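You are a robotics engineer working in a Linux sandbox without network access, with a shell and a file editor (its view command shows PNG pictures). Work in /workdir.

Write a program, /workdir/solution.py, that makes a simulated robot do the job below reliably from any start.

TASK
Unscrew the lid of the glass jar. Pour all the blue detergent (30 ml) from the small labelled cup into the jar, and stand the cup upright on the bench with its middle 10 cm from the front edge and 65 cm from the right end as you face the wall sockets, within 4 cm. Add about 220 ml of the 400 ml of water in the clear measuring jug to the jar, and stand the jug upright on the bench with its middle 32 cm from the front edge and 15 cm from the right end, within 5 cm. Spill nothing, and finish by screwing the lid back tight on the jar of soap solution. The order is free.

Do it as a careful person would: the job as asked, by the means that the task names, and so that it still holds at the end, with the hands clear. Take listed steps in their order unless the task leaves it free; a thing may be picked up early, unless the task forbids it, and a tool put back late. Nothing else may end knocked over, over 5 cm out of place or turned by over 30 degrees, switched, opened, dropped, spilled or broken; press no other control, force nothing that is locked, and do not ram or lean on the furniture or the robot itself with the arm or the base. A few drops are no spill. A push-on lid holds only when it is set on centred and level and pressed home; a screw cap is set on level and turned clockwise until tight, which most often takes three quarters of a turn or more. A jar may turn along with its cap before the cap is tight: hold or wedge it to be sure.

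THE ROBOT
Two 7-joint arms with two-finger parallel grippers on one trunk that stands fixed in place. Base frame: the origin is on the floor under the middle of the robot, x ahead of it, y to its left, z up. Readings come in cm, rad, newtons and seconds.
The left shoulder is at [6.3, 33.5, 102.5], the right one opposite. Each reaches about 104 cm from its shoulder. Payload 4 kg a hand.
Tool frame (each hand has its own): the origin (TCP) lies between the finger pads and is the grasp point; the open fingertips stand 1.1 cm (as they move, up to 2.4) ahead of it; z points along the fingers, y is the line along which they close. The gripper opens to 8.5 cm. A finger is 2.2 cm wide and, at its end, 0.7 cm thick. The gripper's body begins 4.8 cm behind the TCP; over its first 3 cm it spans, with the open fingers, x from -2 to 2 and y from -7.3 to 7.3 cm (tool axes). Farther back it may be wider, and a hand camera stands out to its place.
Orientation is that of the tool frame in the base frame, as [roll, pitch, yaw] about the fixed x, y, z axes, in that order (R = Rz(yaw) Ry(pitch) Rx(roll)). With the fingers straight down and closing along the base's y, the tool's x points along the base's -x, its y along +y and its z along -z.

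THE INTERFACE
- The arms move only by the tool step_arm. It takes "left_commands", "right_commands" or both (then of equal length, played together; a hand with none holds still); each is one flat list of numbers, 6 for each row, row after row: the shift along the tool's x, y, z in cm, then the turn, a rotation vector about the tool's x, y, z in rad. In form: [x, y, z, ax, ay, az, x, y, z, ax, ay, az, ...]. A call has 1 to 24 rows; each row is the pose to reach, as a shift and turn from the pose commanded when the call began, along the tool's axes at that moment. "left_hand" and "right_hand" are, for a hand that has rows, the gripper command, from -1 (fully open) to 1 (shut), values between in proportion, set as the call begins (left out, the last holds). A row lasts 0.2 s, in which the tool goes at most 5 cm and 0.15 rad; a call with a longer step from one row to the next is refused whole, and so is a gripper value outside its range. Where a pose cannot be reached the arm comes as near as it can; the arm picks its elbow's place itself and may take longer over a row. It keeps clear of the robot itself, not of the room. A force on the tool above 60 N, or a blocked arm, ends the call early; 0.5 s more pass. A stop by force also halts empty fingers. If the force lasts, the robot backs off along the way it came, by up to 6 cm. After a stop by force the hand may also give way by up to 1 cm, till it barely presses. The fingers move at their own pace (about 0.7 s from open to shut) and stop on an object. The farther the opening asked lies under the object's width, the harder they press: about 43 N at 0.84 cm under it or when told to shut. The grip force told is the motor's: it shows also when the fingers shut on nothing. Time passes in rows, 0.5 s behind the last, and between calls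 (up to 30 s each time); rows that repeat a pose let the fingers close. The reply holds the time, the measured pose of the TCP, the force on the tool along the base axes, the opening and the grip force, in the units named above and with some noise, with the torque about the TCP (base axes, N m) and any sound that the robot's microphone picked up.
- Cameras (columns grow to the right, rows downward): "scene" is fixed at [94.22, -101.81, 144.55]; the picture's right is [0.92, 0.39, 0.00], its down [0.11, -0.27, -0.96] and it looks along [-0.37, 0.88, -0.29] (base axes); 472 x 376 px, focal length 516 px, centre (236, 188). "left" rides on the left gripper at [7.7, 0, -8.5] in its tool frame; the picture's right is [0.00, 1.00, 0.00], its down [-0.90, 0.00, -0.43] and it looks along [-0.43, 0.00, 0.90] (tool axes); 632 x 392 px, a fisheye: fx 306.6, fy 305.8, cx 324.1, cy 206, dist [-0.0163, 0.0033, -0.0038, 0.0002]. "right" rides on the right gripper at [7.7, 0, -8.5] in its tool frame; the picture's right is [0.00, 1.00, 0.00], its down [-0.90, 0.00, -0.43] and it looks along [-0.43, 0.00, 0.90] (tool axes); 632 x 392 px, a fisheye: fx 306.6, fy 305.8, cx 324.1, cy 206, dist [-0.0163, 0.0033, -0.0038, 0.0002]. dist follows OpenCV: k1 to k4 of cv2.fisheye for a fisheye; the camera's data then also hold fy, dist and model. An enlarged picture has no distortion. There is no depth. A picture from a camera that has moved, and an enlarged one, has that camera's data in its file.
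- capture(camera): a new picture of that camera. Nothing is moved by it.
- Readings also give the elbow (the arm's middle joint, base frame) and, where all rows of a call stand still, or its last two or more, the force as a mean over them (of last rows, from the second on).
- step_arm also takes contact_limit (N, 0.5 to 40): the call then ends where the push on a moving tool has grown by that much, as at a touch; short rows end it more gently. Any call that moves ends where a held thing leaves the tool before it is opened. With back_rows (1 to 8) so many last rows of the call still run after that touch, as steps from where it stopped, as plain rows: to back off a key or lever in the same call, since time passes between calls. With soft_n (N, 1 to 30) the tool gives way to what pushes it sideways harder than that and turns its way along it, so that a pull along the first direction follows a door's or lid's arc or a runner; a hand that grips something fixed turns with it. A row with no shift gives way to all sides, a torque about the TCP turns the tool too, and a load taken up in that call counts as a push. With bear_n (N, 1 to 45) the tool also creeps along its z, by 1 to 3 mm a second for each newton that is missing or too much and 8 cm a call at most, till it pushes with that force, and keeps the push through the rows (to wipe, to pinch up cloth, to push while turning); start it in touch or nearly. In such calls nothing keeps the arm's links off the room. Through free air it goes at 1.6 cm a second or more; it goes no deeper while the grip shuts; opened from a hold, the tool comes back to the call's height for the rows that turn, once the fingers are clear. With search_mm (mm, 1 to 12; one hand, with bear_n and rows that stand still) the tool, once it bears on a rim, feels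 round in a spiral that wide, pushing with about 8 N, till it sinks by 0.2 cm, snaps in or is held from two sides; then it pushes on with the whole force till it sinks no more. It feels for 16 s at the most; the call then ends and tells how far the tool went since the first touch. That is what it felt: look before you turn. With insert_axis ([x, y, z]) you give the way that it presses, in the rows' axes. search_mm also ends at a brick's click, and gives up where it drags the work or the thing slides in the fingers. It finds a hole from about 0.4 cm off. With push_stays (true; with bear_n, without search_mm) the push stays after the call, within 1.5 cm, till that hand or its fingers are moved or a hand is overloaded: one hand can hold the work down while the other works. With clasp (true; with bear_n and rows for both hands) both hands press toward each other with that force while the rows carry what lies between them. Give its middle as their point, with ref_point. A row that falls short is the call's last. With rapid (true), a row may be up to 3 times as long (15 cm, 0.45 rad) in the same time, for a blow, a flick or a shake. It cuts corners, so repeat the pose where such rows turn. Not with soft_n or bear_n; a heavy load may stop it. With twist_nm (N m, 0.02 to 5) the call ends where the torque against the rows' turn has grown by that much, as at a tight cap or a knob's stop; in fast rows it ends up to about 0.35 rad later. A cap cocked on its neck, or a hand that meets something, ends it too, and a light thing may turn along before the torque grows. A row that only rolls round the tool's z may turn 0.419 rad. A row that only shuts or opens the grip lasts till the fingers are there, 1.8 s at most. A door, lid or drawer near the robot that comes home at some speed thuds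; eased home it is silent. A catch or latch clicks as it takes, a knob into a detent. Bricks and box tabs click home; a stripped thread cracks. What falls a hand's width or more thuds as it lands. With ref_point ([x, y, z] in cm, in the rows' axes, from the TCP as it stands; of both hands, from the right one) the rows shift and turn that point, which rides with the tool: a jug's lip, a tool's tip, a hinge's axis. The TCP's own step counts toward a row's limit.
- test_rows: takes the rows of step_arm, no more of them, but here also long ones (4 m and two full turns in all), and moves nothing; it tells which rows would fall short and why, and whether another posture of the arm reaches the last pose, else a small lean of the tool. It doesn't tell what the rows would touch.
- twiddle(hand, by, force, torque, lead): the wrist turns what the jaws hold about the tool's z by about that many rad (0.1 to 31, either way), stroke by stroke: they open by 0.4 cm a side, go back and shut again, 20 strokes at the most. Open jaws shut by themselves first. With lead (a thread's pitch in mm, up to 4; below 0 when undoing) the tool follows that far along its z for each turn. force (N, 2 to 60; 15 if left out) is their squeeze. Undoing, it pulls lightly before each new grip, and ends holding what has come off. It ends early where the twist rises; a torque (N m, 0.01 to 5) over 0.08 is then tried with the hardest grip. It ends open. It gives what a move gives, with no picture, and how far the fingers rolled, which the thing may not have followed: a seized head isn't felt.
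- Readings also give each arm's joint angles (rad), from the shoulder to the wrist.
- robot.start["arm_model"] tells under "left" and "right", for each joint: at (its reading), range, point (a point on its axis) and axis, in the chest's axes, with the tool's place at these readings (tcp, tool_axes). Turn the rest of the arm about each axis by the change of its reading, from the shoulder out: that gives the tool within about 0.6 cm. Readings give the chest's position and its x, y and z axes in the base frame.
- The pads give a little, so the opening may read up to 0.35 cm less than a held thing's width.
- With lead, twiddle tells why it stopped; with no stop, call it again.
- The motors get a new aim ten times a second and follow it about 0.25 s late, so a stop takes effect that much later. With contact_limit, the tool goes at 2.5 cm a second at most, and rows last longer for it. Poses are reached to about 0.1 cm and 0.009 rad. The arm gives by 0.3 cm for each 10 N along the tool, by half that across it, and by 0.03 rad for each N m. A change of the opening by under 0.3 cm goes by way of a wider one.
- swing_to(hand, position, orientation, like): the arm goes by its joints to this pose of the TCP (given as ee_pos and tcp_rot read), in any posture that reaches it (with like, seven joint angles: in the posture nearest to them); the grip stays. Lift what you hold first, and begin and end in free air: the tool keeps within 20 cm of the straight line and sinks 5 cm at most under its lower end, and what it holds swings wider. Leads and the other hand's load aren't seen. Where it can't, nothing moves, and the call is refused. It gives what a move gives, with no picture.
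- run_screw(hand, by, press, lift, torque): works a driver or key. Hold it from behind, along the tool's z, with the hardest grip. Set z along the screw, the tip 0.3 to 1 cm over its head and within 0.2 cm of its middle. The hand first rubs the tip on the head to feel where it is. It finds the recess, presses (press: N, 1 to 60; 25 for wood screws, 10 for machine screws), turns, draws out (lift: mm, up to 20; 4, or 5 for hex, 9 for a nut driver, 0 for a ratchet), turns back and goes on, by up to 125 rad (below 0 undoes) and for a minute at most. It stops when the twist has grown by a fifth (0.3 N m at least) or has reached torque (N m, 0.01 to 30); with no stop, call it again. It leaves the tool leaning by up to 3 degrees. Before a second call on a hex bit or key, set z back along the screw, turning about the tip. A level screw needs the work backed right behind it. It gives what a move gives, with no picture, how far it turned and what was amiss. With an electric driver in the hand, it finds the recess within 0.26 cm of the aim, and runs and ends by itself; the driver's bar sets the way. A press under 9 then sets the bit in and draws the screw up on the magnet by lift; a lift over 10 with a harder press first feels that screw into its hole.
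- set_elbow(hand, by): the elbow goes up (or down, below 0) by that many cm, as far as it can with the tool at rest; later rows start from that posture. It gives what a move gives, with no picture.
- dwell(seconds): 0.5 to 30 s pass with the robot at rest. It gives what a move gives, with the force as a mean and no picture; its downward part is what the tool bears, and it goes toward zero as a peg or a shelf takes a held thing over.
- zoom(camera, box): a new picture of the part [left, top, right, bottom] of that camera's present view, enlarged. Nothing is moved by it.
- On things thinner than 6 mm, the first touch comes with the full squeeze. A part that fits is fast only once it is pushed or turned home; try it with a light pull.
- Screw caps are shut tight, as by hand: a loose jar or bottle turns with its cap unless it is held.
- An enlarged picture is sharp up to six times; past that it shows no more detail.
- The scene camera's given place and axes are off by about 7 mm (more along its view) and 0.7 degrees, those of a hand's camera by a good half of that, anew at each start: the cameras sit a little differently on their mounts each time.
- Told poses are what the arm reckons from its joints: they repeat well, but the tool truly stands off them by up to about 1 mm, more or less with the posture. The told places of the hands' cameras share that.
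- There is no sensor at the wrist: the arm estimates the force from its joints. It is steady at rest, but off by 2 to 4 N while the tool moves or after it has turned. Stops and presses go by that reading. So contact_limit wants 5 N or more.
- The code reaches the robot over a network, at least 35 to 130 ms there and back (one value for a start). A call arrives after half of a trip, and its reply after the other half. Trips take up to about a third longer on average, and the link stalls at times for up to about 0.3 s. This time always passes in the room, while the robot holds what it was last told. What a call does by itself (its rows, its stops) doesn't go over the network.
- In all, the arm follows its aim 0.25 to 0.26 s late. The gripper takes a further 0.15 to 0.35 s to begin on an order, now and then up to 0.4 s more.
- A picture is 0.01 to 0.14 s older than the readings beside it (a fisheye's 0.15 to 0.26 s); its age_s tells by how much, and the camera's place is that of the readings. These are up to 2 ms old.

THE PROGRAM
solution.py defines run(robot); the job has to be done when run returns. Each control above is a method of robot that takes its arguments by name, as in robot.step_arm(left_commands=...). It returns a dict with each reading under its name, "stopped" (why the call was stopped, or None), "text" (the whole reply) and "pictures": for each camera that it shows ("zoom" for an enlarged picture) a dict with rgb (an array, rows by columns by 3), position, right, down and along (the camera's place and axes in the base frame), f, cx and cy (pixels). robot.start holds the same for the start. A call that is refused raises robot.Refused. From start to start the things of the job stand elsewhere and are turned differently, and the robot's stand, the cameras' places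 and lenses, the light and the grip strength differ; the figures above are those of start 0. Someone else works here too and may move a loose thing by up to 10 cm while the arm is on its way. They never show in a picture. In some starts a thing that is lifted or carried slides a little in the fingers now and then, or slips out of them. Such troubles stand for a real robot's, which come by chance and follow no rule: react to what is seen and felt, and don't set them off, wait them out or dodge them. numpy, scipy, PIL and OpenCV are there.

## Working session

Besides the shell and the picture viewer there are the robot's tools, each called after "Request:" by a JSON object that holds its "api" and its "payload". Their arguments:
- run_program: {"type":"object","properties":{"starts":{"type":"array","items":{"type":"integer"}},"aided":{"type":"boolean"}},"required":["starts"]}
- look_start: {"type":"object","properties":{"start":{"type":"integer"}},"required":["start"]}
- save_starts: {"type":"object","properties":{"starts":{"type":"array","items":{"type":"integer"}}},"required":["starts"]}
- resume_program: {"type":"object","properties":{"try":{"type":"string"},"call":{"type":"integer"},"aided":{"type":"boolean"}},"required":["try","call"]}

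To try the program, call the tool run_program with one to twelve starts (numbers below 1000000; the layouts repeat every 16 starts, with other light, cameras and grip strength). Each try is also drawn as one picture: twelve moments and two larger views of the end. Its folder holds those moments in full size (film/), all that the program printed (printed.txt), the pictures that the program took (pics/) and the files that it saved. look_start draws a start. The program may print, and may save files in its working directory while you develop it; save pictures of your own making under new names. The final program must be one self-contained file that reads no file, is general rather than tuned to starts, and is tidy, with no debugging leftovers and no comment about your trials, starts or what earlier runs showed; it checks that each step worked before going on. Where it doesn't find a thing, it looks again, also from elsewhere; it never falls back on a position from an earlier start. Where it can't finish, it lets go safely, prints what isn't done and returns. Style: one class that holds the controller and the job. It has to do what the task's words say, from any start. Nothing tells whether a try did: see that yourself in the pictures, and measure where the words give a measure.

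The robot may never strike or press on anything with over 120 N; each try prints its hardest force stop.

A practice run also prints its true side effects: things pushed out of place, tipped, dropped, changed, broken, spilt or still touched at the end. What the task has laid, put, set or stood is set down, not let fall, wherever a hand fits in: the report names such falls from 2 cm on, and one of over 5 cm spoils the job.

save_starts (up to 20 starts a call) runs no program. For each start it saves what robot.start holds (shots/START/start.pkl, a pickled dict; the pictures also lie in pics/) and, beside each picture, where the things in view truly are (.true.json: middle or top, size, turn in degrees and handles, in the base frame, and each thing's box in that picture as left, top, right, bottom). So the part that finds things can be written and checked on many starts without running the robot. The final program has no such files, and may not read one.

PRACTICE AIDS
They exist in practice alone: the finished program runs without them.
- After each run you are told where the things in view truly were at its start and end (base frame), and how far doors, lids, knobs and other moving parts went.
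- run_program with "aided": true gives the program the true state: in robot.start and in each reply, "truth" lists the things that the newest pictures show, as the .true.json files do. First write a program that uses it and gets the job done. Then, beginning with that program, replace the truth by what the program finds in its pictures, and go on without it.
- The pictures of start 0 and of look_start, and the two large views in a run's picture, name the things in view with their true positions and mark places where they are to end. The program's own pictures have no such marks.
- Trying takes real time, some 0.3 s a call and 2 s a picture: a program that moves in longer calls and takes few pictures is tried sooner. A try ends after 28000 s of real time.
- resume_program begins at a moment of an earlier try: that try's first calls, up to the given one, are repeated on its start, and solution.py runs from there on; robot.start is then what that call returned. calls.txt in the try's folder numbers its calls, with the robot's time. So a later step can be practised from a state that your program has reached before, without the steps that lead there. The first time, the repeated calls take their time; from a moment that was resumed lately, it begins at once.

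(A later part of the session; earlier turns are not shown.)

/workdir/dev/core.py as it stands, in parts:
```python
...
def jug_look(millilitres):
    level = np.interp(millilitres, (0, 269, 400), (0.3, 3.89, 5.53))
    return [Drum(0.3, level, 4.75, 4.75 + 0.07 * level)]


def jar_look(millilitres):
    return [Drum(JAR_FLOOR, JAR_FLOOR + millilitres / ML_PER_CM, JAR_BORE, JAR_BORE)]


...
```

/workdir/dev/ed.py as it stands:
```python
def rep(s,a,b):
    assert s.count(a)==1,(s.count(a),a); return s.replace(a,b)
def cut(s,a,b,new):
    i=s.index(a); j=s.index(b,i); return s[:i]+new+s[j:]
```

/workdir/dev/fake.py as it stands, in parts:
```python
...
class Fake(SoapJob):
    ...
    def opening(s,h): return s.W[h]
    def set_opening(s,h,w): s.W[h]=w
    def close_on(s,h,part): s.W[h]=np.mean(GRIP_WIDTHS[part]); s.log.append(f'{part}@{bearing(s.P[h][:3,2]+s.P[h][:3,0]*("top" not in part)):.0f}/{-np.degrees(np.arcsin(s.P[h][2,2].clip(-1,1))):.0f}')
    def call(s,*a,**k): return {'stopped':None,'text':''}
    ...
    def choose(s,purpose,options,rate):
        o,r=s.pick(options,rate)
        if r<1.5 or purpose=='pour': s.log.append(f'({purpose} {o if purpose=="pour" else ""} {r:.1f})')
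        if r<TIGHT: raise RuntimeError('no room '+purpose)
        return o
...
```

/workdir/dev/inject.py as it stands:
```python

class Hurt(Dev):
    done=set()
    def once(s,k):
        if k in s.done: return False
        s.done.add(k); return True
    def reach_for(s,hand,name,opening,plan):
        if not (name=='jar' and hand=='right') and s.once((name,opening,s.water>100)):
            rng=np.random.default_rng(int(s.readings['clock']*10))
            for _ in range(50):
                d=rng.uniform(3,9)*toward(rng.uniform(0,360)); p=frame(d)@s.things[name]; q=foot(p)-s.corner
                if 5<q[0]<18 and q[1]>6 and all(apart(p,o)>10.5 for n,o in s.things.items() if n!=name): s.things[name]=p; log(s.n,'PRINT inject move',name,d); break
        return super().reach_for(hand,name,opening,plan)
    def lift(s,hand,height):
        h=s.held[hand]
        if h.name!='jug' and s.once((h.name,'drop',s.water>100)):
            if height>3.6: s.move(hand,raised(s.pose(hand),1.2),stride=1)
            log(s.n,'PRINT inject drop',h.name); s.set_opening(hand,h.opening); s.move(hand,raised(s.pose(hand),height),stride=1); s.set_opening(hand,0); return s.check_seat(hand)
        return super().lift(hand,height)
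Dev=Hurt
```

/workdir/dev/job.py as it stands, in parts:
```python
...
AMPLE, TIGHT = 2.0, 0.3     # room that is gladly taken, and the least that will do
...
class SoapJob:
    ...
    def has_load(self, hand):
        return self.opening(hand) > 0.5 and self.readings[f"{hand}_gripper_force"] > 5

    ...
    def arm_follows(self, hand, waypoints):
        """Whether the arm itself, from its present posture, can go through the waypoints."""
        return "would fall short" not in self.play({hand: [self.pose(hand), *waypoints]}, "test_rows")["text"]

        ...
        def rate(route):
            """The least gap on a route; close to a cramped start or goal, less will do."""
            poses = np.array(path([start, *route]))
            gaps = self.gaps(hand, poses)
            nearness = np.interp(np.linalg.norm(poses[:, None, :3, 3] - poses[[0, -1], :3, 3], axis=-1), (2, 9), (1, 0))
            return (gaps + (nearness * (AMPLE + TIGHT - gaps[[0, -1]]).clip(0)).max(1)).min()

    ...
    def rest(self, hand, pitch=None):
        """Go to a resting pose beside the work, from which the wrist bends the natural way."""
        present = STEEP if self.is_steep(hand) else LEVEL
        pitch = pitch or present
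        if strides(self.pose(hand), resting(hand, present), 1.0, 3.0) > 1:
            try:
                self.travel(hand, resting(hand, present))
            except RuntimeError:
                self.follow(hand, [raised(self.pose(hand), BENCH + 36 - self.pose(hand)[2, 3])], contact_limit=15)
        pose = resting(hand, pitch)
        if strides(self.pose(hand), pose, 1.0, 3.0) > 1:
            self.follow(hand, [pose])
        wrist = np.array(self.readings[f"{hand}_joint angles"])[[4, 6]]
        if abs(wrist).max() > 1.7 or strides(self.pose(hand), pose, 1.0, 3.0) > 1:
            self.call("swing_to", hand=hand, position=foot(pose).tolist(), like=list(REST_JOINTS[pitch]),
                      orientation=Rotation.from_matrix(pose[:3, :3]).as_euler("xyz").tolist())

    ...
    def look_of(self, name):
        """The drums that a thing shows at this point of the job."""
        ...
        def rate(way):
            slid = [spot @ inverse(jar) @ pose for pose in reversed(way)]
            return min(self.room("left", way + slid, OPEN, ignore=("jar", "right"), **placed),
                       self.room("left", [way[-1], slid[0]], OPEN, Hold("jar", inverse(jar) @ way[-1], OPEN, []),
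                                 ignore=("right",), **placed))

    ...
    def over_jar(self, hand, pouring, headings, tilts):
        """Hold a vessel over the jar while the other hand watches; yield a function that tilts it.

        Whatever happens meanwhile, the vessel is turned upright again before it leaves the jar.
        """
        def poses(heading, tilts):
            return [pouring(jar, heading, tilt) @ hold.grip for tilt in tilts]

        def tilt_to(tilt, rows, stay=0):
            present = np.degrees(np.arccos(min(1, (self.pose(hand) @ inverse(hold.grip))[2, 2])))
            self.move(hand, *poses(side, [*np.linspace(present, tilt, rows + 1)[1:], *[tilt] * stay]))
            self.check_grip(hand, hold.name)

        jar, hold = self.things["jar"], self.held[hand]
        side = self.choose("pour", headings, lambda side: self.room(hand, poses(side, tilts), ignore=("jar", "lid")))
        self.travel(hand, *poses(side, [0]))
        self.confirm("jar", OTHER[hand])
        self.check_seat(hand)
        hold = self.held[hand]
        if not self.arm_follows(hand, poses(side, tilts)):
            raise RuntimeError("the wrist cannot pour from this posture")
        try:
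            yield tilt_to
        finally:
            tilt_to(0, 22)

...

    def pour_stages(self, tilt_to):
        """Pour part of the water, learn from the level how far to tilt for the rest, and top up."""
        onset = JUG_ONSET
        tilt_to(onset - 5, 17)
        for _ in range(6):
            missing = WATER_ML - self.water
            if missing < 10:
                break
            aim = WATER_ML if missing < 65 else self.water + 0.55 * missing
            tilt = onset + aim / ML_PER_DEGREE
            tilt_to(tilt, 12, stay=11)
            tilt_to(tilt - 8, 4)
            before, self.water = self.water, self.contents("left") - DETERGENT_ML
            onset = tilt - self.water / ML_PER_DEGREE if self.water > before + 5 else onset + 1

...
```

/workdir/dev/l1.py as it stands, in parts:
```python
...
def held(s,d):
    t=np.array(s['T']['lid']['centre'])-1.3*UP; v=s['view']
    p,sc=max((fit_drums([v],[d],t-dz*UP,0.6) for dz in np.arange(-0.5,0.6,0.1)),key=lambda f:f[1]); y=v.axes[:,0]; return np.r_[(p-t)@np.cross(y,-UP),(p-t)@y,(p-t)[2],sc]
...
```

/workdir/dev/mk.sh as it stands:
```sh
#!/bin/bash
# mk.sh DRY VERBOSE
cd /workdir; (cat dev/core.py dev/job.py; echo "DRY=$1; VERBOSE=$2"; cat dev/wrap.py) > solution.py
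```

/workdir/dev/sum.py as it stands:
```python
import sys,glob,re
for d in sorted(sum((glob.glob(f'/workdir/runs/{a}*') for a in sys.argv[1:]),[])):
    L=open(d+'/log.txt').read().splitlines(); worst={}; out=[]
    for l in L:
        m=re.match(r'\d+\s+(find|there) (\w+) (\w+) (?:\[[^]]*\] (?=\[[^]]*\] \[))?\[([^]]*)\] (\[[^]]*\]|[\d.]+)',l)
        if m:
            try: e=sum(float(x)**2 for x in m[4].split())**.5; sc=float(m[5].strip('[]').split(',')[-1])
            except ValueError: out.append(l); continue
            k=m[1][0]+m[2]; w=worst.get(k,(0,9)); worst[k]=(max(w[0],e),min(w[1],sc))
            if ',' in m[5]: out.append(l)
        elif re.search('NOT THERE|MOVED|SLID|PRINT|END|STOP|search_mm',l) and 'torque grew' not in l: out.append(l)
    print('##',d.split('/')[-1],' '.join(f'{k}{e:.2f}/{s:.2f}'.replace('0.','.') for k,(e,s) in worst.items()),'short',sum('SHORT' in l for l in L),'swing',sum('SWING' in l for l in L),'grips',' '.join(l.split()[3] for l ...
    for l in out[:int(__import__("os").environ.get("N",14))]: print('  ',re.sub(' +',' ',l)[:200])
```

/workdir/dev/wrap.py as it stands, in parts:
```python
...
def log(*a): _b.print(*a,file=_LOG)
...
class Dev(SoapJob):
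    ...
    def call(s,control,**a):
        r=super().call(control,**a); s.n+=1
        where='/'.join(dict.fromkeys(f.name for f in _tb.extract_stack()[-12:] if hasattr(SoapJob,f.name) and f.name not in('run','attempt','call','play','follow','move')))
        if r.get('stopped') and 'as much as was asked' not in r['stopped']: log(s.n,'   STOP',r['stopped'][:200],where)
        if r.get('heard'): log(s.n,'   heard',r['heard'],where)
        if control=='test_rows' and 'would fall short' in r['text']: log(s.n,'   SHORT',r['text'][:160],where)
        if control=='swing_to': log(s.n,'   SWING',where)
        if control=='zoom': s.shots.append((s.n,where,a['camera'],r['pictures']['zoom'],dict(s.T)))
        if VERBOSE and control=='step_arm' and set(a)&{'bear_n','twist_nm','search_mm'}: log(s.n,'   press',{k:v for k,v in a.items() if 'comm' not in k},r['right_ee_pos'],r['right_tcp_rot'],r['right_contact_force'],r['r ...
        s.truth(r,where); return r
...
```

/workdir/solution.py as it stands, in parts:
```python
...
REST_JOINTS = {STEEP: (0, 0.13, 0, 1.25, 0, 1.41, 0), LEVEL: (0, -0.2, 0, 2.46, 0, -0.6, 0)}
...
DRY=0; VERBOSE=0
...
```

```bash
cd /workdir/dev; python3 - <<'E'
from ed import *
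s=open('job.py').read()
s=rep(s,'''        wrist = np.array(self.readings[f"{hand}_joint angles"])[[4, 6]]
        if abs(wrist).max() > 1.7 or strides''','''        twisted = abs(np.subtract(self.readings[f"{hand}_joint angles"], REST_JOINTS[pitch])).max()
        if twisted > 0.8 or strides''')
s=rep(s,"from which the wrist bends the natural way","from which the joints bend the natural way")
s=rep(s,'''        jar, hold = self.things["jar"], self.held[hand]
        side = self.choose("pour", headings, lambda side: self.room(hand, poses(side, tilts), ignore=("jar", "lid")))
''','''        def rate(heading):
            room = self.room(hand, poses(heading, tilts), ignore=("jar", "lid"))
            return room if room < TIGHT or self.arm_follows(hand, poses(heading, tilts)) else TIGHT

        jar, hold = self.things["jar"], self.held[hand]
        side = self.choose("pour", headings, rate)
''')
s=rep(s,"the wrist cannot pour from","the arm cannot pour from")
open('job.py','w').write(s)
s=open('wrap.py').read()
s=rep(s,"        r=super().call(control,**a); s.n+=1\n","        b=s.readings; r=super().call(control,**a); s.n+=1\n")
s=rep(s,"log(s.n,'   SWING',where)","log(s.n,'   SWING',a['hand'],np.array(b[a['hand']+'_joint angles']),np.array(r[a['hand']+'_joint angles']),round(r['clock']-b['clock'],1),where)")
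open('wrap.py','w').write(s)
s=open('fake.py').read()
s=rep(s,"    def set_opening","    def has_load(s,h): return h in s.held and s.W[h]!=s.held[h].opening\n    def set_opening")
open('fake.py','w').write(s)
E
./mk.sh 1 0; cat inject.py >> ../solution.py
```

```text
(no output)
```

Request:
{"api": "run_program", "payload": {"starts": [170,204], "aided": true}}

```text
start 170: the program ran to its end; ended at 1017 s after 777 calls; force stops 0; side effects: coin jar was pushed out of place; picture: runs/033_start170/film.png
truly, at the start (base frame, cm): coin jar middle [62.8, 6.0, 94.2], turned -134.0 degrees; detergent cup middle [61.0, 21.2, 93.5], turned 141.0 degrees; measuring jug middle [62.4, -27.4, 97.2], turned 177.0 degrees; lid middle [62.8, 6.0, 98.7], turned -134.0 degrees; spray bottle trigger middle [73.3, 24.5, 112.5], turned to -0.0 degrees (shut 0.0, open 20.0)
truly, at the end (base frame, cm): coin jar middle [58.0, 2.8, 94.2], turned -132.0 degrees; detergent cup middle [60.2, 32.7, 93.5], turned 130.0 degrees; measuring jug middle [82.3, -18.4, 97.2], turned -80.0 degrees; spray bottle trigger middle [73.3, 24.5, 112.5], turned to -0.0 degrees (shut 0.0, open 20.0); spray bottle middle [77.0, 24.5, 103.5], turned 0.0 degrees; test stand speed knob middle [76.2, 36.5, 93.9], turned to 0.0 degrees (shut 0.0, open 270.0); sponge middle [62.1, 55.0, 91.6]; test flywheel middle [85.0, 44.0, 100.0], turned to -0.0 degrees (shut 0.0, open 360.0); motor test stand middle [85.0, 44.0, 94.2], turned -90.0 degrees; lid middle [66.3, -7.4, 91.3], turned -1.0 degrees
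truly, parts that move: spray bottle trigger turns from 0 (shut) to 20 (open) degrees: -0 at the start, -0 to -0 on the way, -0 at the end; test stand speed knob turns from 0 (shut) to 270 (open) degrees: 0 at the start, 0 to 0 on the way, 0 at the end; bath start key slides from 0 (shut) to 3 (open) mm: -0 at the start, -0 to -0 on the way, -0 at the end; test flywheel turns from 0 (shut) to 360 (open) degrees: -0 at the start, -0 to -0 on the way, -0 at the end; test stand run key slides from 0 (shut) to 3 (open) mm: -0 at the start, -0 to -0 on the way, -0 at the end; right side bench drawer slides from 0 (shut) to 415 (open) mm: 0 at the start, 0 to 0 on the way, 0 at the end; kitchen scale tare button slides from 0 (shut) to 2 (open) mm: -0 at the start, -0 to -0 on the way, -0 at the end
Setback: the lid has slipped out of the right hand
Setback: the right hand did not arrive: stopped in row 7 (right hand): the force on the tool change
Setback: the cup has slipped out of the left hand
Setback: the jug is not to be seen standing on the bench
Setback: the jug is not to be seen standing on the bench
Setback: the jug is not to be seen standing on the bench
Setback: the jug is not to be seen standing on the bench
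Setback: the jug is not to be seen standing on the bench
Setback: the jug is not to be seen standing on the bench
Not done: standing the jug in its place, shutting the jar, the last check

start 204: the program ran to its end; ended at 812 s after 716 calls; force stops 0; side effects: none; picture: runs/033_start204/film.png
truly, at the start (base frame, cm): coin jar middle [58.8, -1.1, 94.2], turned -169.0 degrees; detergent cup middle [56.0, 16.8, 93.5], turned 93.0 degrees; measuring jug middle [60.6, -22.9, 97.2], turned -161.0 degrees; lid middle [58.8, -1.1, 98.7], turned -169.0 degrees; spray bottle trigger middle [68.3, 19.5, 112.5], turned to -0.0 degrees (shut 0.0, open 20.0)
truly, at the end (base frame, cm): coin jar middle [58.6, -1.0, 94.2], turned -164.0 degrees; detergent cup middle [54.5, 27.4, 93.5], turned 98.0 degrees; measuring jug middle [76.7, -23.8, 97.2], turned -81.0 degrees; spray bottle trigger middle [68.3, 19.5, 112.5], turned to -0.0 degrees (shut 0.0, open 20.0); test stand run key middle [71.7, 38.1, 94.3], slid to -0.0 (shut 0.0, open 0.3); sponge middle [57.1, 50.0, 91.6]; test stand speed knob middle [71.2, 31.5, 93.9], turned to 0.0 degrees (shut 0.0, open 270.0); spray bottle middle [72.0, 19.5, 103.5], turned 0.0 degrees; test flywheel middle [80.0, 39.0, 100.0], turned to -0.0 degrees (shut 0.0, open 360.0); lid middle [57.6, -14.0, 91.3], turned -83.0 degrees; motor test stand middle [80.0, 39.0, 94.2], turned -90.0 degrees; kitchen scale tare button middle [53.4, 65.5, 91.9], slid to -0.0 (shut 0.0, open 0.2)
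truly, parts that move: spray bottle trigger turns from 0 (shut) to 20 (open) degrees: -0 at the start, -0 to -0 on the way, -0 at the end; test stand speed knob turns from 0 (shut) to 270 (open) degrees: 0 at the start, 0 to 0 on the way, 0 at the end; test stand run key slides from 0 (shut) to 3 (open) mm: -0 at the start, -0 to -0 on the way, -0 at the end; bath start key slides from 0 (shut) to 3 (open) mm: -0 at the start, -0 to -0 on the way, -0 at the end; test flywheel turns from 0 (shut) to 360 (open) degrees: -0 at the start, -0 to -0 on the way, -0 at the end; right side bench drawer slides from 0 (shut) to 415 (open) mm: 0 at the start, 0 to 0 on the way, 0 at the end; kitchen scale tare button slides from 0 (shut) to 2 (open) mm: -0 at the start, -0 to -0 on the way, -0 at the end
Setback: the lid has slipped out of the right hand
Setback: the cup has slipped out of the left hand
Setback: the jug is not to be seen standing on the bench
Setback: the jug is not to be seen standing on the bench
Setback: the jug is not to be seen standing on the bench
Setback: the jug is not to be seen standing on the bench
Setback: the jug is not to be seen standing on the bench
Setback: the jug is not to be seen standing on the bench
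Not done: standing the jug in its place, shutting the jar, the last check
```

```bash
cd /workdir; grep -vE "level|inhand" runs/033_start170/log.txt | cut -c1-230 | sed 's/  */ /g' | head -84; grep -E "grip|SHORT" runs/033_start204/log.txt | cut -c1-130
```

```text
0 STEP survey t 0.0 real 0
19 SWING right [ 0.69 0.18 0.99 1.26 -0.24 1.44 0.26] [-0.03 0.14 0.07 1.24 -0.04 1.42 0.09] 3.4 survey/look_round/rest
23 find cup left [61.01 21.27] [0.01 0.07] [0.78] 
26 SWING left [ 0.68 0.17 0.98 1.26 -0.23 1.44 0.25] [-0.02 0.13 0.08 1.25 -0.04 1.41 0.09] 3.2 survey/look_round/rest
30 find jug right [ 63.79 -27.29] [-0.01 0.18] [0.8] (array([177. , 0.24]), 177.0)
34 find jar right [62.71 6.03] [-0.09 0.03] [0.87] 
34 STEP open_jar t 50.5 real 121
34 PRINT inject move jug [-1.63 3.07 0. ]
47 SHORT right hand would fall short: row 10 (row 10: joint 4, 6 at its end (1 is at the shoulder); short by 0.9 cm and 0.052 rad; another posture of the arm reaches the reach_for/choose/pick/arm_follows
62 NOT THERE jug right [-0.08 0.2 ] 0.58
72 find jug right [ 63.8 -27.32] [0.01 0.15] [0.79, 0.8] (array([177. , 0.25]), 177.0)
88 there jug right [-0.04 0.18] 0.81
90 grip handle 2.21 39.4 [ 0.13 0.45 0.02 1.32 -0.01 1.37 -0.16]
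92 SLID jug [ 7.52 -0.01 6.01] tilt 0 w 2.21 open_jar/arrange_jug
99 find jug right [ 57.6 -18.4] [-0.13 0.3 ] [0.81] (array([-41. , 0.45]), -40.0)
101 PRINT inject move jar [5.36 2.49 0. ]
107 NOT THERE jar left [1.32 1.23] 0.29
119 find jar left [62.83 6.04] [0.03 0.04] [0.87, 0.86] 
127 there jar left [0.04 0.05] 0.87
130 there jar left [-0.1 0.13] 0.7
132 grip jar 7.92 39.0 [ 0.69 0.81 0.02 2.21 -0.51 -1.29 0.04]
137 find jar right [57.88 2.78] [-0.12 0.08] [0.86] 
144 there jar right [-0.19 0.13] 0.87
146 heard pop open_jar/unscrew/close_on/set_opening
146 grip lid 7.92 39.2 [ 0.58 0.85 -0.08 0.71 0.06 1.58 -1.5 ]
148 PRINT inject drop lid
PRINT Setback: the lid has slipped out of the right hand open_jar/unscrew/lift/check_seat/check_hold/check_hold
160 SWING left [ 0.86 -0.32 0.8 2.47 -0.16 -0.62 0.35] [ 0.04 -0.19 0.19 2.46 0.25 -0.62 -0.15] 2.9 free_hands/rest
171 find cup left [61.04 21.28] [0.04 0.08] [0.78] 
177 find jug right [ 57.61 -18.41] [-0.12 0.29] [0.81] (array([-40.5 , 0.48]), -40.0)
181 find jar right [58.22 3.14] [0.22 0.44] [0.72] 
189 there jar left [0.39 0.01] 0.6
192 NOT THERE jar left [ 0.53 -0.61] 0.49
197 SWING left [-0.94 0.59 -1.75 1.22 -2.33 -1.66 2.61] [-0.11 0.13 -0.03 1.25 -0.02 1.41 0.08] 14.4 open_jar/unscrew/hold_jar/reach_for/find/view_from_above/aim_camera/rest
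201 find jar left [58.27 2.81] [0.27 0.11] [0.79] 
210 grip jar 7.92 39.7 [ 0.69 0.83 -0.2 2.23 -0.68 -1.41 0.17]
214 find jar right [58.32 3.28] [0.32 0.38] [0.71] 
221 NOT THERE jar right [-0.39 0.23] 0.47
226 find jar right [58.35 3.23] [0.35 0.33] [0.72] 
PRINT Setback: the right hand did not arrive: stopped in row 7 (right hand): the force on the tool changed by as much as was asked; the commanded pose now lies on the row's line, as far along as the tool got open_jar/unscrew/reach
244 find cup left [61.03 21.27] [0.03 0.07] [0.78] 
250 find jug right [ 57.62 -18.38] [-0.11 0.32] [0.81] (array([-40.5 , 0.49]), -40.0)
254 find jar right [58. 2.94] [0. 0.14] [0.86] 
262 there jar left [0.17 0.09] 0.82
265 there jar left [0.01 0.05] 0.63
267 grip jar 7.92 39.3 [ 0.7 0.83 -0.2 2.24 -0.68 -1.42 0.16]
271 find jar right [58.02 2.92] [0.02 0.12] [0.85] 
278 there jar right [-0.11 0.19] 0.86
280 grip lid 8.0 40.0 [ 0.62 0.85 0.05 0.71 -0.04 1.58 -1.46]
285 hold lid seen [0.16 0.26 0.29] err [-0.04 0.1 0.18] tilt 1 0.71
289 hold lid seen [-0.12 0.02 -0.24] err [-0.08 0.17 -0.08] tilt 1 0.84
294 STEP pour_detergent t 408.0 real 893
300 find jar right [58. 3.] [0. 0.2] [0.53] 
302 PRINT inject move cup [-1.74 -4.54 0. ]
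308 NOT THERE cup left [0.06 0.04] 0.67
321 find cup left [61.01 21.27] [0.01 0.07] [0.78, 0.78] 
330 there cup left [0.06 0.06] 0.74
333 there cup left [0.06 0.08] 0.73
335 grip cup 4.6 39.4 [ 2.2 -1.05 2.18 2.28 0.72 -0.64 0.55]
336 PRINT inject drop cup
PRINT Setback: the cup has slipped out of the left hand pour_detergent/take_cup/lift/check_seat/check_hold/check_hold
342 SWING right [ 0.99 -0.38 0.86 2.47 -0.32 -0.63 0.54] [ 0.04 -0.19 0.18 2.46 0.24 -0.62 -0.15] 3.3 free_hands/rest
348 SWING right [ 0.56 0.15 0.8 1.26 -0.18 1.43 0.21] [-0.02 0.14 0.07 1.24 -0.04 1.42 0.09] 2.8 look_round/view_from_above/aim_camera/rest
360 find cup left [61.03 21.35] [0.03 0.05] [0.78] 
366 find jug right [ 57.61 -18.41] [-0.12 0.29] [0.81] (array([-40.5 , 0.43]), -40.0)
370 find jar right [58.09 2.93] [0.09 0.13] [0.52] 
374 find lid right [66.28 -7.28] [-0.02 0.12] [0.83] 
378 find jar right [58. 2.96] [0. 0.16] [0.53] 
387 there cup left [0.02 0.06] 0.74
390 there cup left [0.04 0.1 ] 0.73
392 grip cup 4.6 39.8 [ 2.2 -1.06 2.17 2.28 0.73 -0.64 0.55]
395 hold cup seen [0.15 0.03 0.01] err [0.07 0.11 0.06] tilt 0 0.7
396 SHORT left hand would fall short: row 4, 5, 6 (row 4: joint 1, 6 at its end (1 is at the shoulder); short by 0.3 cm and 0.105 rad; another posture of the arm reaches pour_detergent/over_jar/choose/pick/arm_follows
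401 there jar right [0.03 0.13] 0.53
403 hold cup seen [-0.01 -0.01 -0.01] err [0.01 0.13 0.02] tilt 0 0.61
414 STEP stand_cup t 575.8 real 1243
418 hold cup seen [ 0.02 -0.04 -0.04] err [ 0.11 0.09 -0.09] tilt 0 0.72
425 SWING left [ 2.04 -0.48 1.44 1.28 -2.49 -1.56 2.72] [-0.03 0.13 0.07 1.25 -0.04 1.41 0.09] 11.2 stand_cup/stand/find/view_from_above/aim_camera/rest
430 find cup left [60.22 32.7 ] [0.02 0. ] [0.79] 
430 STEP pour_water t 614.1 real 1351
433 SWING right [ 0.95 -0.36 0.85 2.47 -0.26 -0.62 0.47] [ 0.03 -0.19 0.18 2.46 0.25 -0.63 -0.16] 3.1 pour_water/watch_jar/rest
437 find jar left [58.04 2.88] [0.04 0.08] [0.91] 
450 find jug right [ 57.64 -18.42] [-0.09 0.28] [0.8] (array([-40.5 , 0.42]), -40.0)
450 PRINT inject move jug [ 6.59 -2.35 0. ]
71    SHORT right hand would fall short: row 9 (row 9: joint 4, 6 at its end (1 is at the shoulder); short by 0.6 cm and 0.035 rad
83   grip handle 2.2 31.6 [ 0.14  0.43 -0.03  1.36  0.02  1.36  0.16]
124   grip jar 7.88 31.3 [ 0.73  0.84 -0.22  2.14 -0.73 -1.38  0.24]
137   grip lid 7.96 32.0 [ 0.55  0.8   0.03  0.81 -0.02  1.53 -1.41]
184   grip jar 7.8 31.6 [ 0.73  0.84 -0.23  2.13 -0.74 -1.37  0.25]
197   grip lid 8.0 32.2 [ 0.55  0.79  0.02  0.81 -0.02  1.53 -1.41]
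253   grip cup 4.68 31.4 [ 0.14  0.79  0.49  2.31  1.11 -1.57 -0.25]
309   grip cup 4.68 31.6 [ 2.15 -1.13  2.08  2.32  0.82 -0.5   0.58]
313    SHORT left hand would fall short: row 3, 4, 5, 6 (row 3: joint 1 at its end (1 is at the shoulder); short by 0.7 cm and 0.1
314    SHORT left hand would fall short: row 6 (row 6: joint 1, 7 at its end (1 is at the shoulder); short by 1.6 cm and 0.436 rad
315    SHORT left hand would fall short: row 1, 2, 3, 4, 5, 6 (row 1: joint 1 at its end (1 is at the shoulder); short by 0.3 cm a
409   grip top 1.04 31.9 [ 1.78 -1.51  1.65  2.24  0.26 -0.42 -0.28]
```

```bash
cd /workdir/dev; python3 - <<'E'
from ed import *
s=open('job.py').read()
s=rep(s,"twisted > 0.8","twisted > 0.35")
open('job.py','w').write(s)
s=open('wrap.py').read()
s=rep(s,"    def pour_stages(","    def look_of(s,n): return jug_look(400) if DRY and n=='jug' else jar_look(30) if DRY and n=='jar' and s.detergent and 'lid' in s.things else super().look_of(n)\n    def pour_stages(")
open('wrap.py','w').write(s)
E
./mk.sh 1 0
```

```text
(no output)
```

Request:
{"api": "run_program", "payload": {"starts": [170,204,178,182,187,201], "aided": true}}

```text
start 170: the program ran to its end; ended at 468 s after 290 calls; force stops 0; side effects: none; picture: runs/034_start170/film.png
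truly, at the start (base frame, cm): coin jar middle [62.8, 6.0, 94.2], turned -134.0 degrees; detergent cup middle [61.0, 21.2, 93.5], turned 141.0 degrees; measuring jug middle [62.4, -27.4, 97.2], turned 177.0 degrees; lid middle [62.8, 6.0, 98.7], turned -134.0 degrees; spray bottle trigger middle [73.3, 24.5, 112.5], turned to -0.0 degrees (shut 0.0, open 20.0)
truly, at the end (base frame, cm): coin jar middle [62.6, 6.2, 94.2], turned -128.0 degrees; detergent cup middle [59.9, 32.7, 93.5], turned 131.0 degrees; measuring jug middle [82.3, -18.3, 97.2], turned -76.0 degrees; spray bottle trigger middle [73.3, 24.5, 112.5], turned to -0.0 degrees (shut 0.0, open 20.0); spray bottle middle [77.0, 24.5, 103.5], turned 0.0 degrees; test stand speed knob middle [76.2, 36.5, 93.9], turned to 0.0 degrees (shut 0.0, open 270.0); sponge middle [62.1, 55.0, 91.6]; lid middle [62.6, 6.2, 98.7], turned -138.0 degrees; test flywheel middle [85.0, 44.0, 100.0], turned to -0.0 degrees (shut 0.0, open 360.0); motor test stand middle [85.0, 44.0, 94.2], turned -90.0 degrees
truly, parts that move: spray bottle trigger turns from 0 (shut) to 20 (open) degrees: -0 at the start, -0 to -0 on the way, -0 at the end; test stand speed knob turns from 0 (shut) to 270 (open) degrees: 0 at the start, 0 to 0 on the way, 0 at the end; bath start key slides from 0 (shut) to 3 (open) mm: -0 at the start, -0 to -0 on the way, -0 at the end; test flywheel turns from 0 (shut) to 360 (open) degrees: -0 at the start, -0 to -0 on the way, -0 at the end; test stand run key slides from 0 (shut) to 3 (open) mm: -0 at the start, -0 to -0 on the way, -0 at the end; right side bench drawer slides from 0 (shut) to 415 (open) mm: 0 at the start, 0 to 0 on the way, 0 at the end; kitchen scale tare button slides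 from 0 (shut) to 2 (open) mm: -0 at the start, -0 to -0 on the way, -0 at the end
Done, with 220 ml of water in the jar.

start 204: the program ran to its end; ended at 419 s after 302 calls; force stops 0; side effects: none; picture: runs/034_start204/film.png
truly, at the start (base frame, cm): coin jar middle [58.8, -1.1, 94.2], turned -169.0 degrees; detergent cup middle [56.0, 16.8, 93.5], turned 93.0 degrees; measuring jug middle [60.6, -22.9, 97.2], turned -161.0 degrees; lid middle [58.8, -1.1, 98.7], turned -169.0 degrees; spray bottle trigger middle [68.3, 19.5, 112.5], turned to -0.0 degrees (shut 0.0, open 20.0)
truly, at the end (base frame, cm): coin jar middle [58.7, -0.9, 94.2], turned -164.0 degrees; detergent cup middle [54.3, 27.4, 93.5], turned 93.0 degrees; measuring jug middle [77.2, -23.8, 97.2], turned -87.0 degrees; spray bottle trigger middle [68.3, 19.5, 112.5], turned to -0.0 degrees (shut 0.0, open 20.0); test stand run key middle [71.7, 38.1, 94.3], slid to -0.0 (shut 0.0, open 0.3); sponge middle [57.1, 50.0, 91.6]; test stand speed knob middle [71.2, 31.5, 93.9], turned to 0.0 degrees (shut 0.0, open 270.0); spray bottle middle [72.0, 19.5, 103.5], turned 0.0 degrees; test flywheel middle [80.0, 39.0, 100.0], turned to -0.0 degrees (shut 0.0, open 360.0); motor test stand middle [80.0, 39.0, 94.2], turned -90.0 degrees; kitchen scale tare button middle [53.4, 65.5, 91.9], slid to -0.0 (shut 0.0, open 0.2); lid middle [58.7, -0.9, 98.7], turned -173.0 degrees
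truly, parts that move: spray bottle trigger turns from 0 (shut) to 20 (open) degrees: -0 at the start, -0 to -0 on the way, -0 at the end; test stand speed knob turns from 0 (shut) to 270 (open) degrees: 0 at the start, 0 to 0 on the way, 0 at the end; test stand run key slides from 0 (shut) to 3 (open) mm: -0 at the start, -0 to -0 on the way, -0 at the end; bath start key slides from 0 (shut) to 3 (open) mm: -0 at the start, -0 to -0 on the way, -0 at the end; test flywheel turns from 0 (shut) to 360 (open) degrees: -0 at the start, -0 to -0 on the way, -0 at the end; right side bench drawer slides from 0 (shut) to 415 (open) mm: 0 at the start, 0 to 0 on the way, 0 at the end; kitchen scale tare button slides from 0 (shut) to 2 (open) mm: -0 at the start, -0 to -0 on the way, -0 at the end
Done, with 220 ml of water in the jar.

start 178: the program ran to its end; ended at 437 s after 283 calls; force stops 0; side effects: none; picture: runs/034_start178/film.png
truly, at the start (base frame, cm): coin jar middle [66.8, -5.6, 94.2], turned -146.0 degrees; detergent cup middle [66.3, 12.9, 93.5], turned 176.0 degrees; measuring jug middle [64.3, -24.6, 97.2], turned -27.0 degrees; lid middle [66.8, -5.6, 98.7], turned -146.0 degrees; spray bottle trigger middle [78.3, 14.5, 112.5], turned to -0.0 degrees (shut 0.0, open 20.0)
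truly, at the end (base frame, cm): coin jar middle [66.8, -5.6, 94.2], turned -147.0 degrees; detergent cup middle [64.8, 22.2, 93.5], turned 167.0 degrees; measuring jug middle [87.0, -29.3, 97.2], turned -79.0 degrees; sponge middle [67.1, 45.0, 91.6]; spray bottle trigger middle [78.3, 14.5, 112.5], turned to -0.0 degrees (shut 0.0, open 20.0); test stand run key middle [81.7, 33.1, 94.3], slid to -0.0 (shut 0.0, open 0.3); kitchen scale tare button middle [63.4, 60.5, 91.9], slid to -0.0 (shut 0.0, open 0.2); test stand speed knob middle [81.2, 26.5, 93.9], turned to 0.0 degrees (shut 0.0, open 270.0); lid middle [66.8, -5.6, 98.7], turned -158.0 degrees; spray bottle middle [82.0, 14.5, 103.5], turned 0.0 degrees; test flywheel middle [90.0, 34.0, 100.0], turned to -0.0 degrees (shut 0.0, open 360.0)
truly, parts that move: spray bottle trigger turns from 0 (shut) to 20 (open) degrees: -0 at the start, -0 to -0 on the way, -0 at the end; test stand speed knob turns from 0 (shut) to 270 (open) degrees: 0 at the start, 0 to 0 on the way, 0 at the end; test stand run key slides from 0 (shut) to 3 (open) mm: -0 at the start, -0 to -0 on the way, -0 at the end; bath start key slides from 0 (shut) to 3 (open) mm: -0 at the start, -0 to -0 on the way, -0 at the end; test flywheel turns from 0 (shut) to 360 (open) degrees: -0 at the start, -0 to -0 on the way, -0 at the end; right side bench drawer slides from 0 (shut) to 415 (open) mm: 0 at the start, 0 to 0 on the way, 0 at the end; kitchen scale tare button slides from 0 (shut) to 2 (open) mm: -0 at the start, -0 to -0 on the way, -0 at the end
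Done, with 220 ml of water in the jar.

start 182: the program ran to its end; ended at 440 s after 294 calls; force stops 0; side effects: none; picture: runs/034_start182/film.png
truly, at the start (base frame, cm): coin jar middle [62.1, 3.0, 94.2], turned -90.0 degrees; detergent cup middle [59.1, 19.5, 93.5], turned 54.0 degrees; measuring jug middle [65.7, -14.0, 97.2], turned -113.0 degrees; lid middle [62.1, 3.0, 98.7], turned -90.0 degrees; spray bottle trigger middle [73.3, 24.5, 112.5], turned to -0.0 degrees (shut 0.0, open 20.0)
truly, at the end (base frame, cm): coin jar middle [62.1, 2.8, 94.2], turned -88.0 degrees; detergent cup middle [60.2, 31.6, 93.5], turned 53.0 degrees; measuring jug middle [82.2, -19.9, 97.2], turned -81.0 degrees; spray bottle trigger middle [73.3, 24.5, 112.5], turned to -0.0 degrees (shut 0.0, open 20.0); spray bottle middle [77.0, 24.5, 103.5], turned 0.0 degrees; test stand speed knob middle [76.2, 36.5, 93.9], turned to 0.0 degrees (shut 0.0, open 270.0); sponge middle [62.1, 55.0, 91.6]; test flywheel middle [85.0, 44.0, 100.0], turned to -0.0 degrees (shut 0.0, open 360.0); lid middle [62.1, 2.8, 98.7], turned -108.0 degrees; motor test stand middle [85.0, 44.0, 94.2], turned -90.0 degrees
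truly, parts that move: spray bottle trigger turns from 0 (shut) to 20 (open) degrees: -0 at the start, -0 to -0 on the way, -0 at the end; test stand speed knob turns from 0 (shut) to 270 (open) degrees: 0 at the start, 0 to 0 on the way, 0 at the end; bath start key slides from 0 (shut) to 3 (open) mm: -0 at the start, -0 to -0 on the way, -0 at the end; test flywheel turns from 0 (shut) to 360 (open) degrees: -0 at the start, -0 to -0 on the way, -0 at the end; test stand run key slides from 0 (shut) to 3 (open) mm: -0 at the start, -0 to -0 on the way, -0 at the end; right side bench drawer slides from 0 (shut) to 415 (open) mm: 0 at the start, 0 to 0 on the way, 0 at the end; kitchen scale tare button slides from 0 (shut) to 2 (open) mm: -0 at the start, -0 to -0 on the way, -0 at the end
Done, with 220 ml of water in the jar.

start 187: the program ran to its end; ended at 424 s after 281 calls; force stops 0; side effects: none; picture: runs/034_start187/film.png
truly, at the start (base frame, cm): coin jar middle [58.0, -4.3, 94.2], turned 158.0 degrees; detergent cup middle [59.7, 12.9, 93.5], turned 56.0 degrees; measuring jug middle [55.4, -31.2, 97.2], turned 127.0 degrees; lid middle [58.0, -4.3, 98.7], turned 158.0 degrees; spray bottle trigger middle [68.3, 14.5, 112.5], turned to -0.0 degrees (shut 0.0, open 20.0); spray bottle middle [72.0, 14.5, 103.5], turned 0.0 degrees
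truly, at the end (base frame, cm): coin jar middle [58.0, -4.2, 94.2], turned 158.0 degrees; detergent cup middle [54.8, 21.8, 93.5], turned -4.0 degrees; measuring jug middle [77.0, -29.6, 97.2], turned -80.0 degrees; spray bottle trigger middle [68.3, 14.5, 112.5], turned to -0.0 degrees (shut 0.0, open 20.0); sponge middle [57.1, 45.0, 91.6]; test stand run key middle [71.7, 33.1, 94.3], slid to -0.0 (shut 0.0, open 0.3); test stand speed knob middle [71.2, 26.5, 93.9], turned to 0.0 degrees (shut 0.0, open 270.0); test flywheel middle [80.0, 34.0, 100.0], turned to -0.0 degrees (shut 0.0, open 360.0); spray bottle middle [72.0, 14.5, 103.5], turned 0.0 degrees; kitchen scale tare button middle [53.4, 60.5, 91.9], slid to -0.0 (shut 0.0, open 0.2); motor test stand middle [80.0, 34.0, 94.2], turned -90.0 degrees; lid middle [58.0, -4.2, 98.7], turned 172.0 degrees; kitchen scale middle [62.0, 66.0, 90.9], turned -90.0 degrees; bath start key middle [73.2, -7.5, 94.6], slid to -0.0 (shut 0.0, open 0.3)
truly, parts that move: spray bottle trigger turns from 0 (shut) to 20 (open) degrees: -0 at the start, -0 to -0 on the way, -0 at the end; test stand speed knob turns from 0 (shut) to 270 (open) degrees: 0 at the start, 0 to 0 on the way, 0 at the end; test stand run key slides from 0 (shut) to 3 (open) mm: -0 at the start, -0 to -0 on the way, -0 at the end; bath start key slides from 0 (shut) to 3 (open) mm: -0 at the start, -0 to -0 on the way, -0 at the end; test flywheel turns from 0 (shut) to 360 (open) degrees: -0 at the start, -0 to -0 on the way, -0 at the end; right side bench drawer slides from 0 (shut) to 415 (open) mm: 0 at the start, 0 to 0 on the way, 0 at the end; kitchen scale tare button slides from 0 (shut) to 2 (open) mm: -0 at the start, -0 to -0 on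 the way, -0 at the end
Done, with 220 ml of water in the jar.

start 201: the program ran to its end; ended at 432 s after 283 calls; force stops 0; side effects: none; picture: runs/034_start201/film.png
truly, at the start (base frame, cm): coin jar middle [61.7, -12.5, 94.2], turned -63.0 degrees; detergent cup middle [63.7, 9.0, 93.5], turned -35.0 degrees; measuring jug middle [63.1, -36.2, 97.2], turned -172.0 degrees; spray bottle trigger middle [73.3, 14.5, 112.5], turned to -0.0 degrees (shut 0.0, open 20.0); lid middle [61.7, -12.5, 98.7], turned -63.0 degrees
truly, at the end (base frame, cm): coin jar middle [61.7, -12.5, 94.2], turned -63.0 degrees; detergent cup middle [60.2, 21.7, 93.5], turned -45.0 degrees; measuring jug middle [82.4, -29.7, 97.2], turned -79.0 degrees; spray bottle trigger middle [73.3, 14.5, 112.5], turned to -0.0 degrees (shut 0.0, open 20.0); sponge middle [62.1, 45.0, 91.6]; lid middle [61.7, -12.5, 98.7], turned 27.0 degrees; test stand run key middle [76.7, 33.1, 94.3], slid to -0.0 (shut 0.0, open 0.3); test stand speed knob middle [76.2, 26.5, 93.9], turned to 0.0 degrees (shut 0.0, open 270.0); test flywheel middle [85.0, 34.0, 100.0], turned to -0.0 degrees (shut 0.0, open 360.0); kitchen scale tare button middle [58.4, 60.5, 91.9], slid to -0.0 (shut 0.0, open 0.2); spray bottle middle [77.0, 14.5, 103.5], turned 0.0 degrees; motor test stand middle [85.0, 34.0, 94.2], turned -90.0 degrees; kitchen scale middle [67.0, 66.0, 90.9], turned -90.0 degrees
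truly, parts that move: spray bottle trigger turns from 0 (shut) to 20 (open) degrees: -0 at the start, -0 to -0 on the way, -0 at the end; test stand speed knob turns from 0 (shut) to 270 (open) degrees: 0 at the start, 0 to 0 on the way, 0 at the end; test stand run key slides from 0 (shut) to 3 (open) mm: -0 at the start, -0 to -0 on the way, -0 at the end; bath start key slides from 0 (shut) to 3 (open) mm: -0 at the start, -0 to -0 on the way, -0 at the end; test flywheel turns from 0 (shut) to 360 (open) degrees: -0 at the start, -0 to -0 on the way, -0 at the end; right side bench drawer slides from 0 (shut) to 415 (open) mm: 0 at the start, 0 to 0 on the way, 0 at the end; kitchen scale tare button slides from 0 (shut) to 2 (open) mm: -0 at the start, -0 to -0 on the way, -0 at the end
Done, with 220 ml of water in the jar.
```

```bash
cd /workdir; N=5 python3 dev/sum.py 034; grep -hE " grip (cup|jar|top)" runs/034_*/log.txt | cut -c1-100| sed 's/  */ /g'; grep -h SWING runs/034_start187/log.txt | cut -c1-190 | sed 's/  */ /g'
```

```text
## 034_start170 fcup.14/.78 fjug.31/.80 fjar.15/.49 tjug.26/.42 tjar.33/.54 tcup.11/.73 tlid.16/.82 short 0 swing 11 grips 2.21 7.88 8.0 4.6 1.03 7.8 7.96 lev 
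   91 SLID jar [-0.63 -0.06 0.18] tilt 0 w 7.8 open_jar/unscrew
   91 SLID lid [-0.2 -0.03 1.14] tilt 1 w 7.96 open_jar/unscrew
   PRINT Done, with 220 ml of water in the jar. 
   END 468.1 1074 [ 50. -32.25 90. ] True
## 034_start178 fcup.09/.74 fjug.12/.79 fjar.17/.67 tjug.28/.48 tjar.17/.56 tcup.09/.71 tlid.06/.83 short 0 swing 10 grips 2.21 7.84 7.95 4.68 1.04 7.84 7.92 lev 
   PRINT Done, with 220 ml of water in the jar. 
   END 437.2 982 [ 54.75 -42.75 90. ] True
## 034_start182 fcup.17/.78 fjug.14/.77 fjar.25/.55 tjug.37/.35 tjar.24/.58 tcup.13/.76 tlid.16/.84 short 4 swing 10 grips 2.21 7.85 7.97 4.61 1.03 7.8 7.87 lev 
   140 SLID cup [-0.58 -0.07 -0.07] tilt 55 w 4.56 pour_detergent
   PRINT Done, with 220 ml of water in the jar. 
   END 439.8 967 [ 50. -33.5 90. ] True
## 034_start187 fcup.09/.76 fjug.27/.77 fjar.27/.59 tjug.36/.42 tjar.35/.61 tcup.13/.75 tlid.17/.82 short 0 swing 10 grips 2.2 7.84 7.91 4.65 1.05 7.8 7.91 lev 
   PRINT Done, with 220 ml of water in the jar. 
   END 424.1 980 [ 44.75 -43.25 90. ] True
## 034_start201 fcup.06/.74 fjug.29/.80 fjar.21/.69 tjug.31/.44 tjar.27/.63 tcup.06/.71 tlid.31/.83 short 0 swing 10 grips 2.2 7.97 7.99 4.63 1.04 7.97 7.99 lev 
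   PRINT Done, with 220 ml of water in the jar. 
   END 432.0 972 [ 50.25 -43.25 90. ] True
## 034_start204 fcup.10/.75 fjug.22/.77 fjar.21/.53 tjug.26/.43 tjar.33/.60 tcup.20/.75 tlid.19/.81 short 1 swing 10 grips 2.2 7.88 7.96 4.68 1.04 7.8 7.84 lev 
   105 SLID lid [-0.09 0.02 1.76] tilt 0 w 7.84 open_jar/unscrew/put_down/lower/travel
   143 SLID cup [-0.57 0.18 0.05] tilt 55 w 4.68 pour_detergent
   157 SLID cup [-0.77 0.16 0.07] tilt 0 w 4.68 stand_cup/stand/put_down/lower
   216 SLID jug [-5.54 6.35 0.67] tilt 2 w 1.04 pour_water/over_jar
   263 SLID lid [ 0.09 -0.05 1.57] tilt 0 w 7.84 shut_jar/screw_on/lower/travel
76 grip jar 7.88 39.0 [ 0.39 0.94 -0.58 2.1 -0.75 -1.57 0.47]
124 grip cup 4.6 40.2 [ 0.07 0.78 0.41 2.27 0.97 -1.46 -0.28]
200 grip top 1.03 39.8 [ 2. -1.28 1.89 2.11 1.37 -0.42 -1.48]
238 grip jar 7.8 39.8 [ 0.63 0.89 -0.44 2.13 -0.92 -1.57 0.34]
69 grip jar 7.84 37.6 [ 0.45 0.92 -0.39 1.93 -0.4 -1.19 0.42]
116 grip cup 4.68 37.7 [ 0.26 0.79 0.34 2.11 0.76 -1.26 -0.37]
193 grip top 1.04 37.4 [-0.3 0.75 0.33 2.18 0.93 -1.61 -1.9 ]
231 grip jar 7.84 37.5 [ 0.45 0.94 -0.5 1.97 -0.45 -1.3 0.49]
81 grip jar 7.85 43.1 [ 0.4 0.91 -0.5 2.14 -0.57 -1.49 0.41]
128 grip cup 4.61 43.1 [ 0.13 0.82 0.57 2.2 1.15 -1.6 -0.35]
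204 grip top 1.03 43.3 [ 1.96 -1.29 1.87 2.09 1.49 -0.4 -1.59]
242 grip jar 7.8 43.7 [ 0.44 0.94 -0.6 2.16 -0.65 -1.58 0.46]
69 grip jar 7.84 39.7 [ 0.41 0.95 -0.63 2.16 -0.49 -1.51 0.51]
115 grip cup 4.65 39.2 [ 0.37 0.88 -0.62 2.17 -0.98 -1.58 0.42]
192 grip top 1.05 39.9 [-0.53 0.71 0.17 2.31 1.07 -1.61 -1.73]
230 grip jar 7.8 38.9 [ 0.41 0.96 -0.63 2.15 -0.48 -1.51 0.51]
69 grip jar 7.97 35.6 [ 0.56 0.97 -0.54 1.87 -0.57 -1.3 0.57]
115 grip cup 4.63 35.5 [ 0.25 0.76 0.16 2.19 0.62 -1.2 -0.21]
193 grip top 1.04 35.9 [-0.39 0.75 0.35 2.18 0.99 -1.64 -1.9 ]
231 grip jar 7.97 35.7 [ 0.55 0.98 -0.55 1.86 -0.58 -1.31 0.59]
85 grip jar 7.88 32.0 [ 0.47 0.95 -0.61 2.12 -0.69 -1.57 0.48]
131 grip cup 4.68 31.4 [ 0.19 0.81 0.56 2.31 1.1 -1.61 -0.27]
207 grip top 1.04 31.9 [-0.27 0.73 0.33 2.23 0.94 -1.63 -1.87]
245 grip jar 7.8 32.0 [ 0.45 0.95 -0.62 2.13 -0.67 -1.58 0.49]
19 SWING right [ 0.72 0.17 1.02 1.28 -0.24 1.43 0.27] [-0.03 0.14 0.07 1.24 -0.04 1.42 0.1 ] 3.4 survey/look_round/rest
26 SWING left [ 0.84 0.22 1.24 1.27 -0.33 1.46 0.33] [-0.03 0.13 0.07 1.25 -0.04 1.41 0.09] 3.7 survey/look_round/rest
59 SWING left [ 0.68 -0.28 0.68 2.47 -0.06 -0.59 0.22] [ 0.03 -0.2 0.18 2.46 0.25 -0.61 -0.15] 2.4 open_jar/unscrew/hold_jar/reach_for/rest
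148 SWING left [-2.61 -0.2 -2.25 1.23 -0.27 1.45 0.31] [-0.11 0.13 -0.02 1.25 -0.03 1.41 0.09] 7.2 stand_cup/stand/find/view_from_above/aim_camera/rest
156 SWING right [ 0.79 -0.3 0.76 2.47 -0.14 -0.61 0.32] [ 0.03 -0.19 0.18 2.46 0.25 -0.62 -0.16] 2.8 pour_water/watch_jar/rest
170 SWING right [ 0.52 0.15 0.75 1.26 -0.17 1.44 0.21] [-0.04 0.14 0.05 1.24 -0.04 1.42 0.09] 2.6 pour_water/take_jug/find/view_from_above/aim_camera/rest
178 SWING right [ 0.64 -0.27 0.65 2.46 -0.04 -0.58 0.2 ] [ 0.04 -0.19 0.19 2.45 0.25 -0.62 -0.16] 2.5 pour_water/take_jug/reach_for/rest
210 SWING right [ 0.61 0.15 0.87 1.27 -0.2 1.43 0.23] [-0.05 0.14 0.05 1.24 -0.04 1.42 0.09] 3.0 stand_jug/stand/find/view_from_above/aim_camera/rest
220 SWING left [ 1.24 -0.5 0.95 2.48 -0.55 -0.73 0.83] [ 0.04 -0.19 0.19 2.46 0.24 -0.62 -0.15] 3.8 shut_jar/hold_jar/reach_for/rest
265 SWING left [ 0.61 0.15 0.86 1.27 -0.2 1.42 0.23] [-0.06 0.13 0.03 1.25 -0.04 1.41 0.09] 3.6 last_check/look_round/find/view_from_above/aim_camera/rest
```

```bash
cd /workdir; grep -h SHORT runs/034_start182/log.txt | cut -c1-260; cd dev; (timeout 560 python3 mc.py 200 0.15 10 2>&1 | cut -c1-260 | tail -40)
```

```text
39    SHORT right hand would fall short: row 7 (row 7: joint 4, 6 at its end (1 is at the shoulder); short by 0.1 cm and 0.122 rad; no clear posture reaches the last pose f reach_for/choose/pick/arm_follows
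40    SHORT right hand would fall short: row 7 (row 7: joint 4, 6 at its end (1 is at the shoulder); short by 0.1 cm and 0.14 rad; no clear posture reaches the last pose fr reach_for/choose/pick/arm_follows
41    SHORT right hand would fall short: row 7 (row 7: joint 4, 6 at its end (1 is at the shoulder); short by 0.1 cm and 0.14 rad; no clear posture reaches the last pose fr reach_for/choose/pick/arm_follows
42    SHORT right hand would fall short: row 7 (row 7: joint 4, 6 at its end (1 is at the shoulder); short by 0.0 cm and 0.157 rad; no clear posture reaches the last pose f reach_for/choose/pick/arm_follows
2 of 200 fail; slowest 6.499391078948975
2 open_jar: no room turn the jug arrange_jug/reach_for/plan/choose
     53 5 [ 54.8 -33.5] [10. 32. 12. 57. 16. 13.] -91 (turn the jug  0.2)
     87 7 [ 55.2 -38. ] [14. 35. 11. 57. 14. 18.] -88 (turn the jug  0.3)
('attempt/open_jar/arrange_jug/reach_for/plan/choose', 5) 1 0.21
('attempt/open_jar/arrange_jug/reach_for/plan/choose', 7) 1 0.27
('go/run/attempt/open_jar/unscrew/lid_parking', 4) 1 0.36
('attempt/pour_detergent/take_cup/reach_for/plan/choose', 12) 1 0.71
('attempt/open_jar/arrange_jug/reach_for/plan/best_pinch', 5) 1 0.74
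('attempt/open_jar/arrange_jug/reach_for/plan/best_pinch', 7) 1 0.79
('go/run/attempt/open_jar/unscrew/lid_parking', 8) 1 0.84
('attempt/pour_water/take_jug/reach_for/<lambda>/choose', 11) 1 1.0
('attempt/pour_water/take_jug/reach_for/<lambda>/choose', 9) 1 1.07
('attempt/pour_water/take_jug/reach_for/<lambda>/choose', 6) 1 1.14
```

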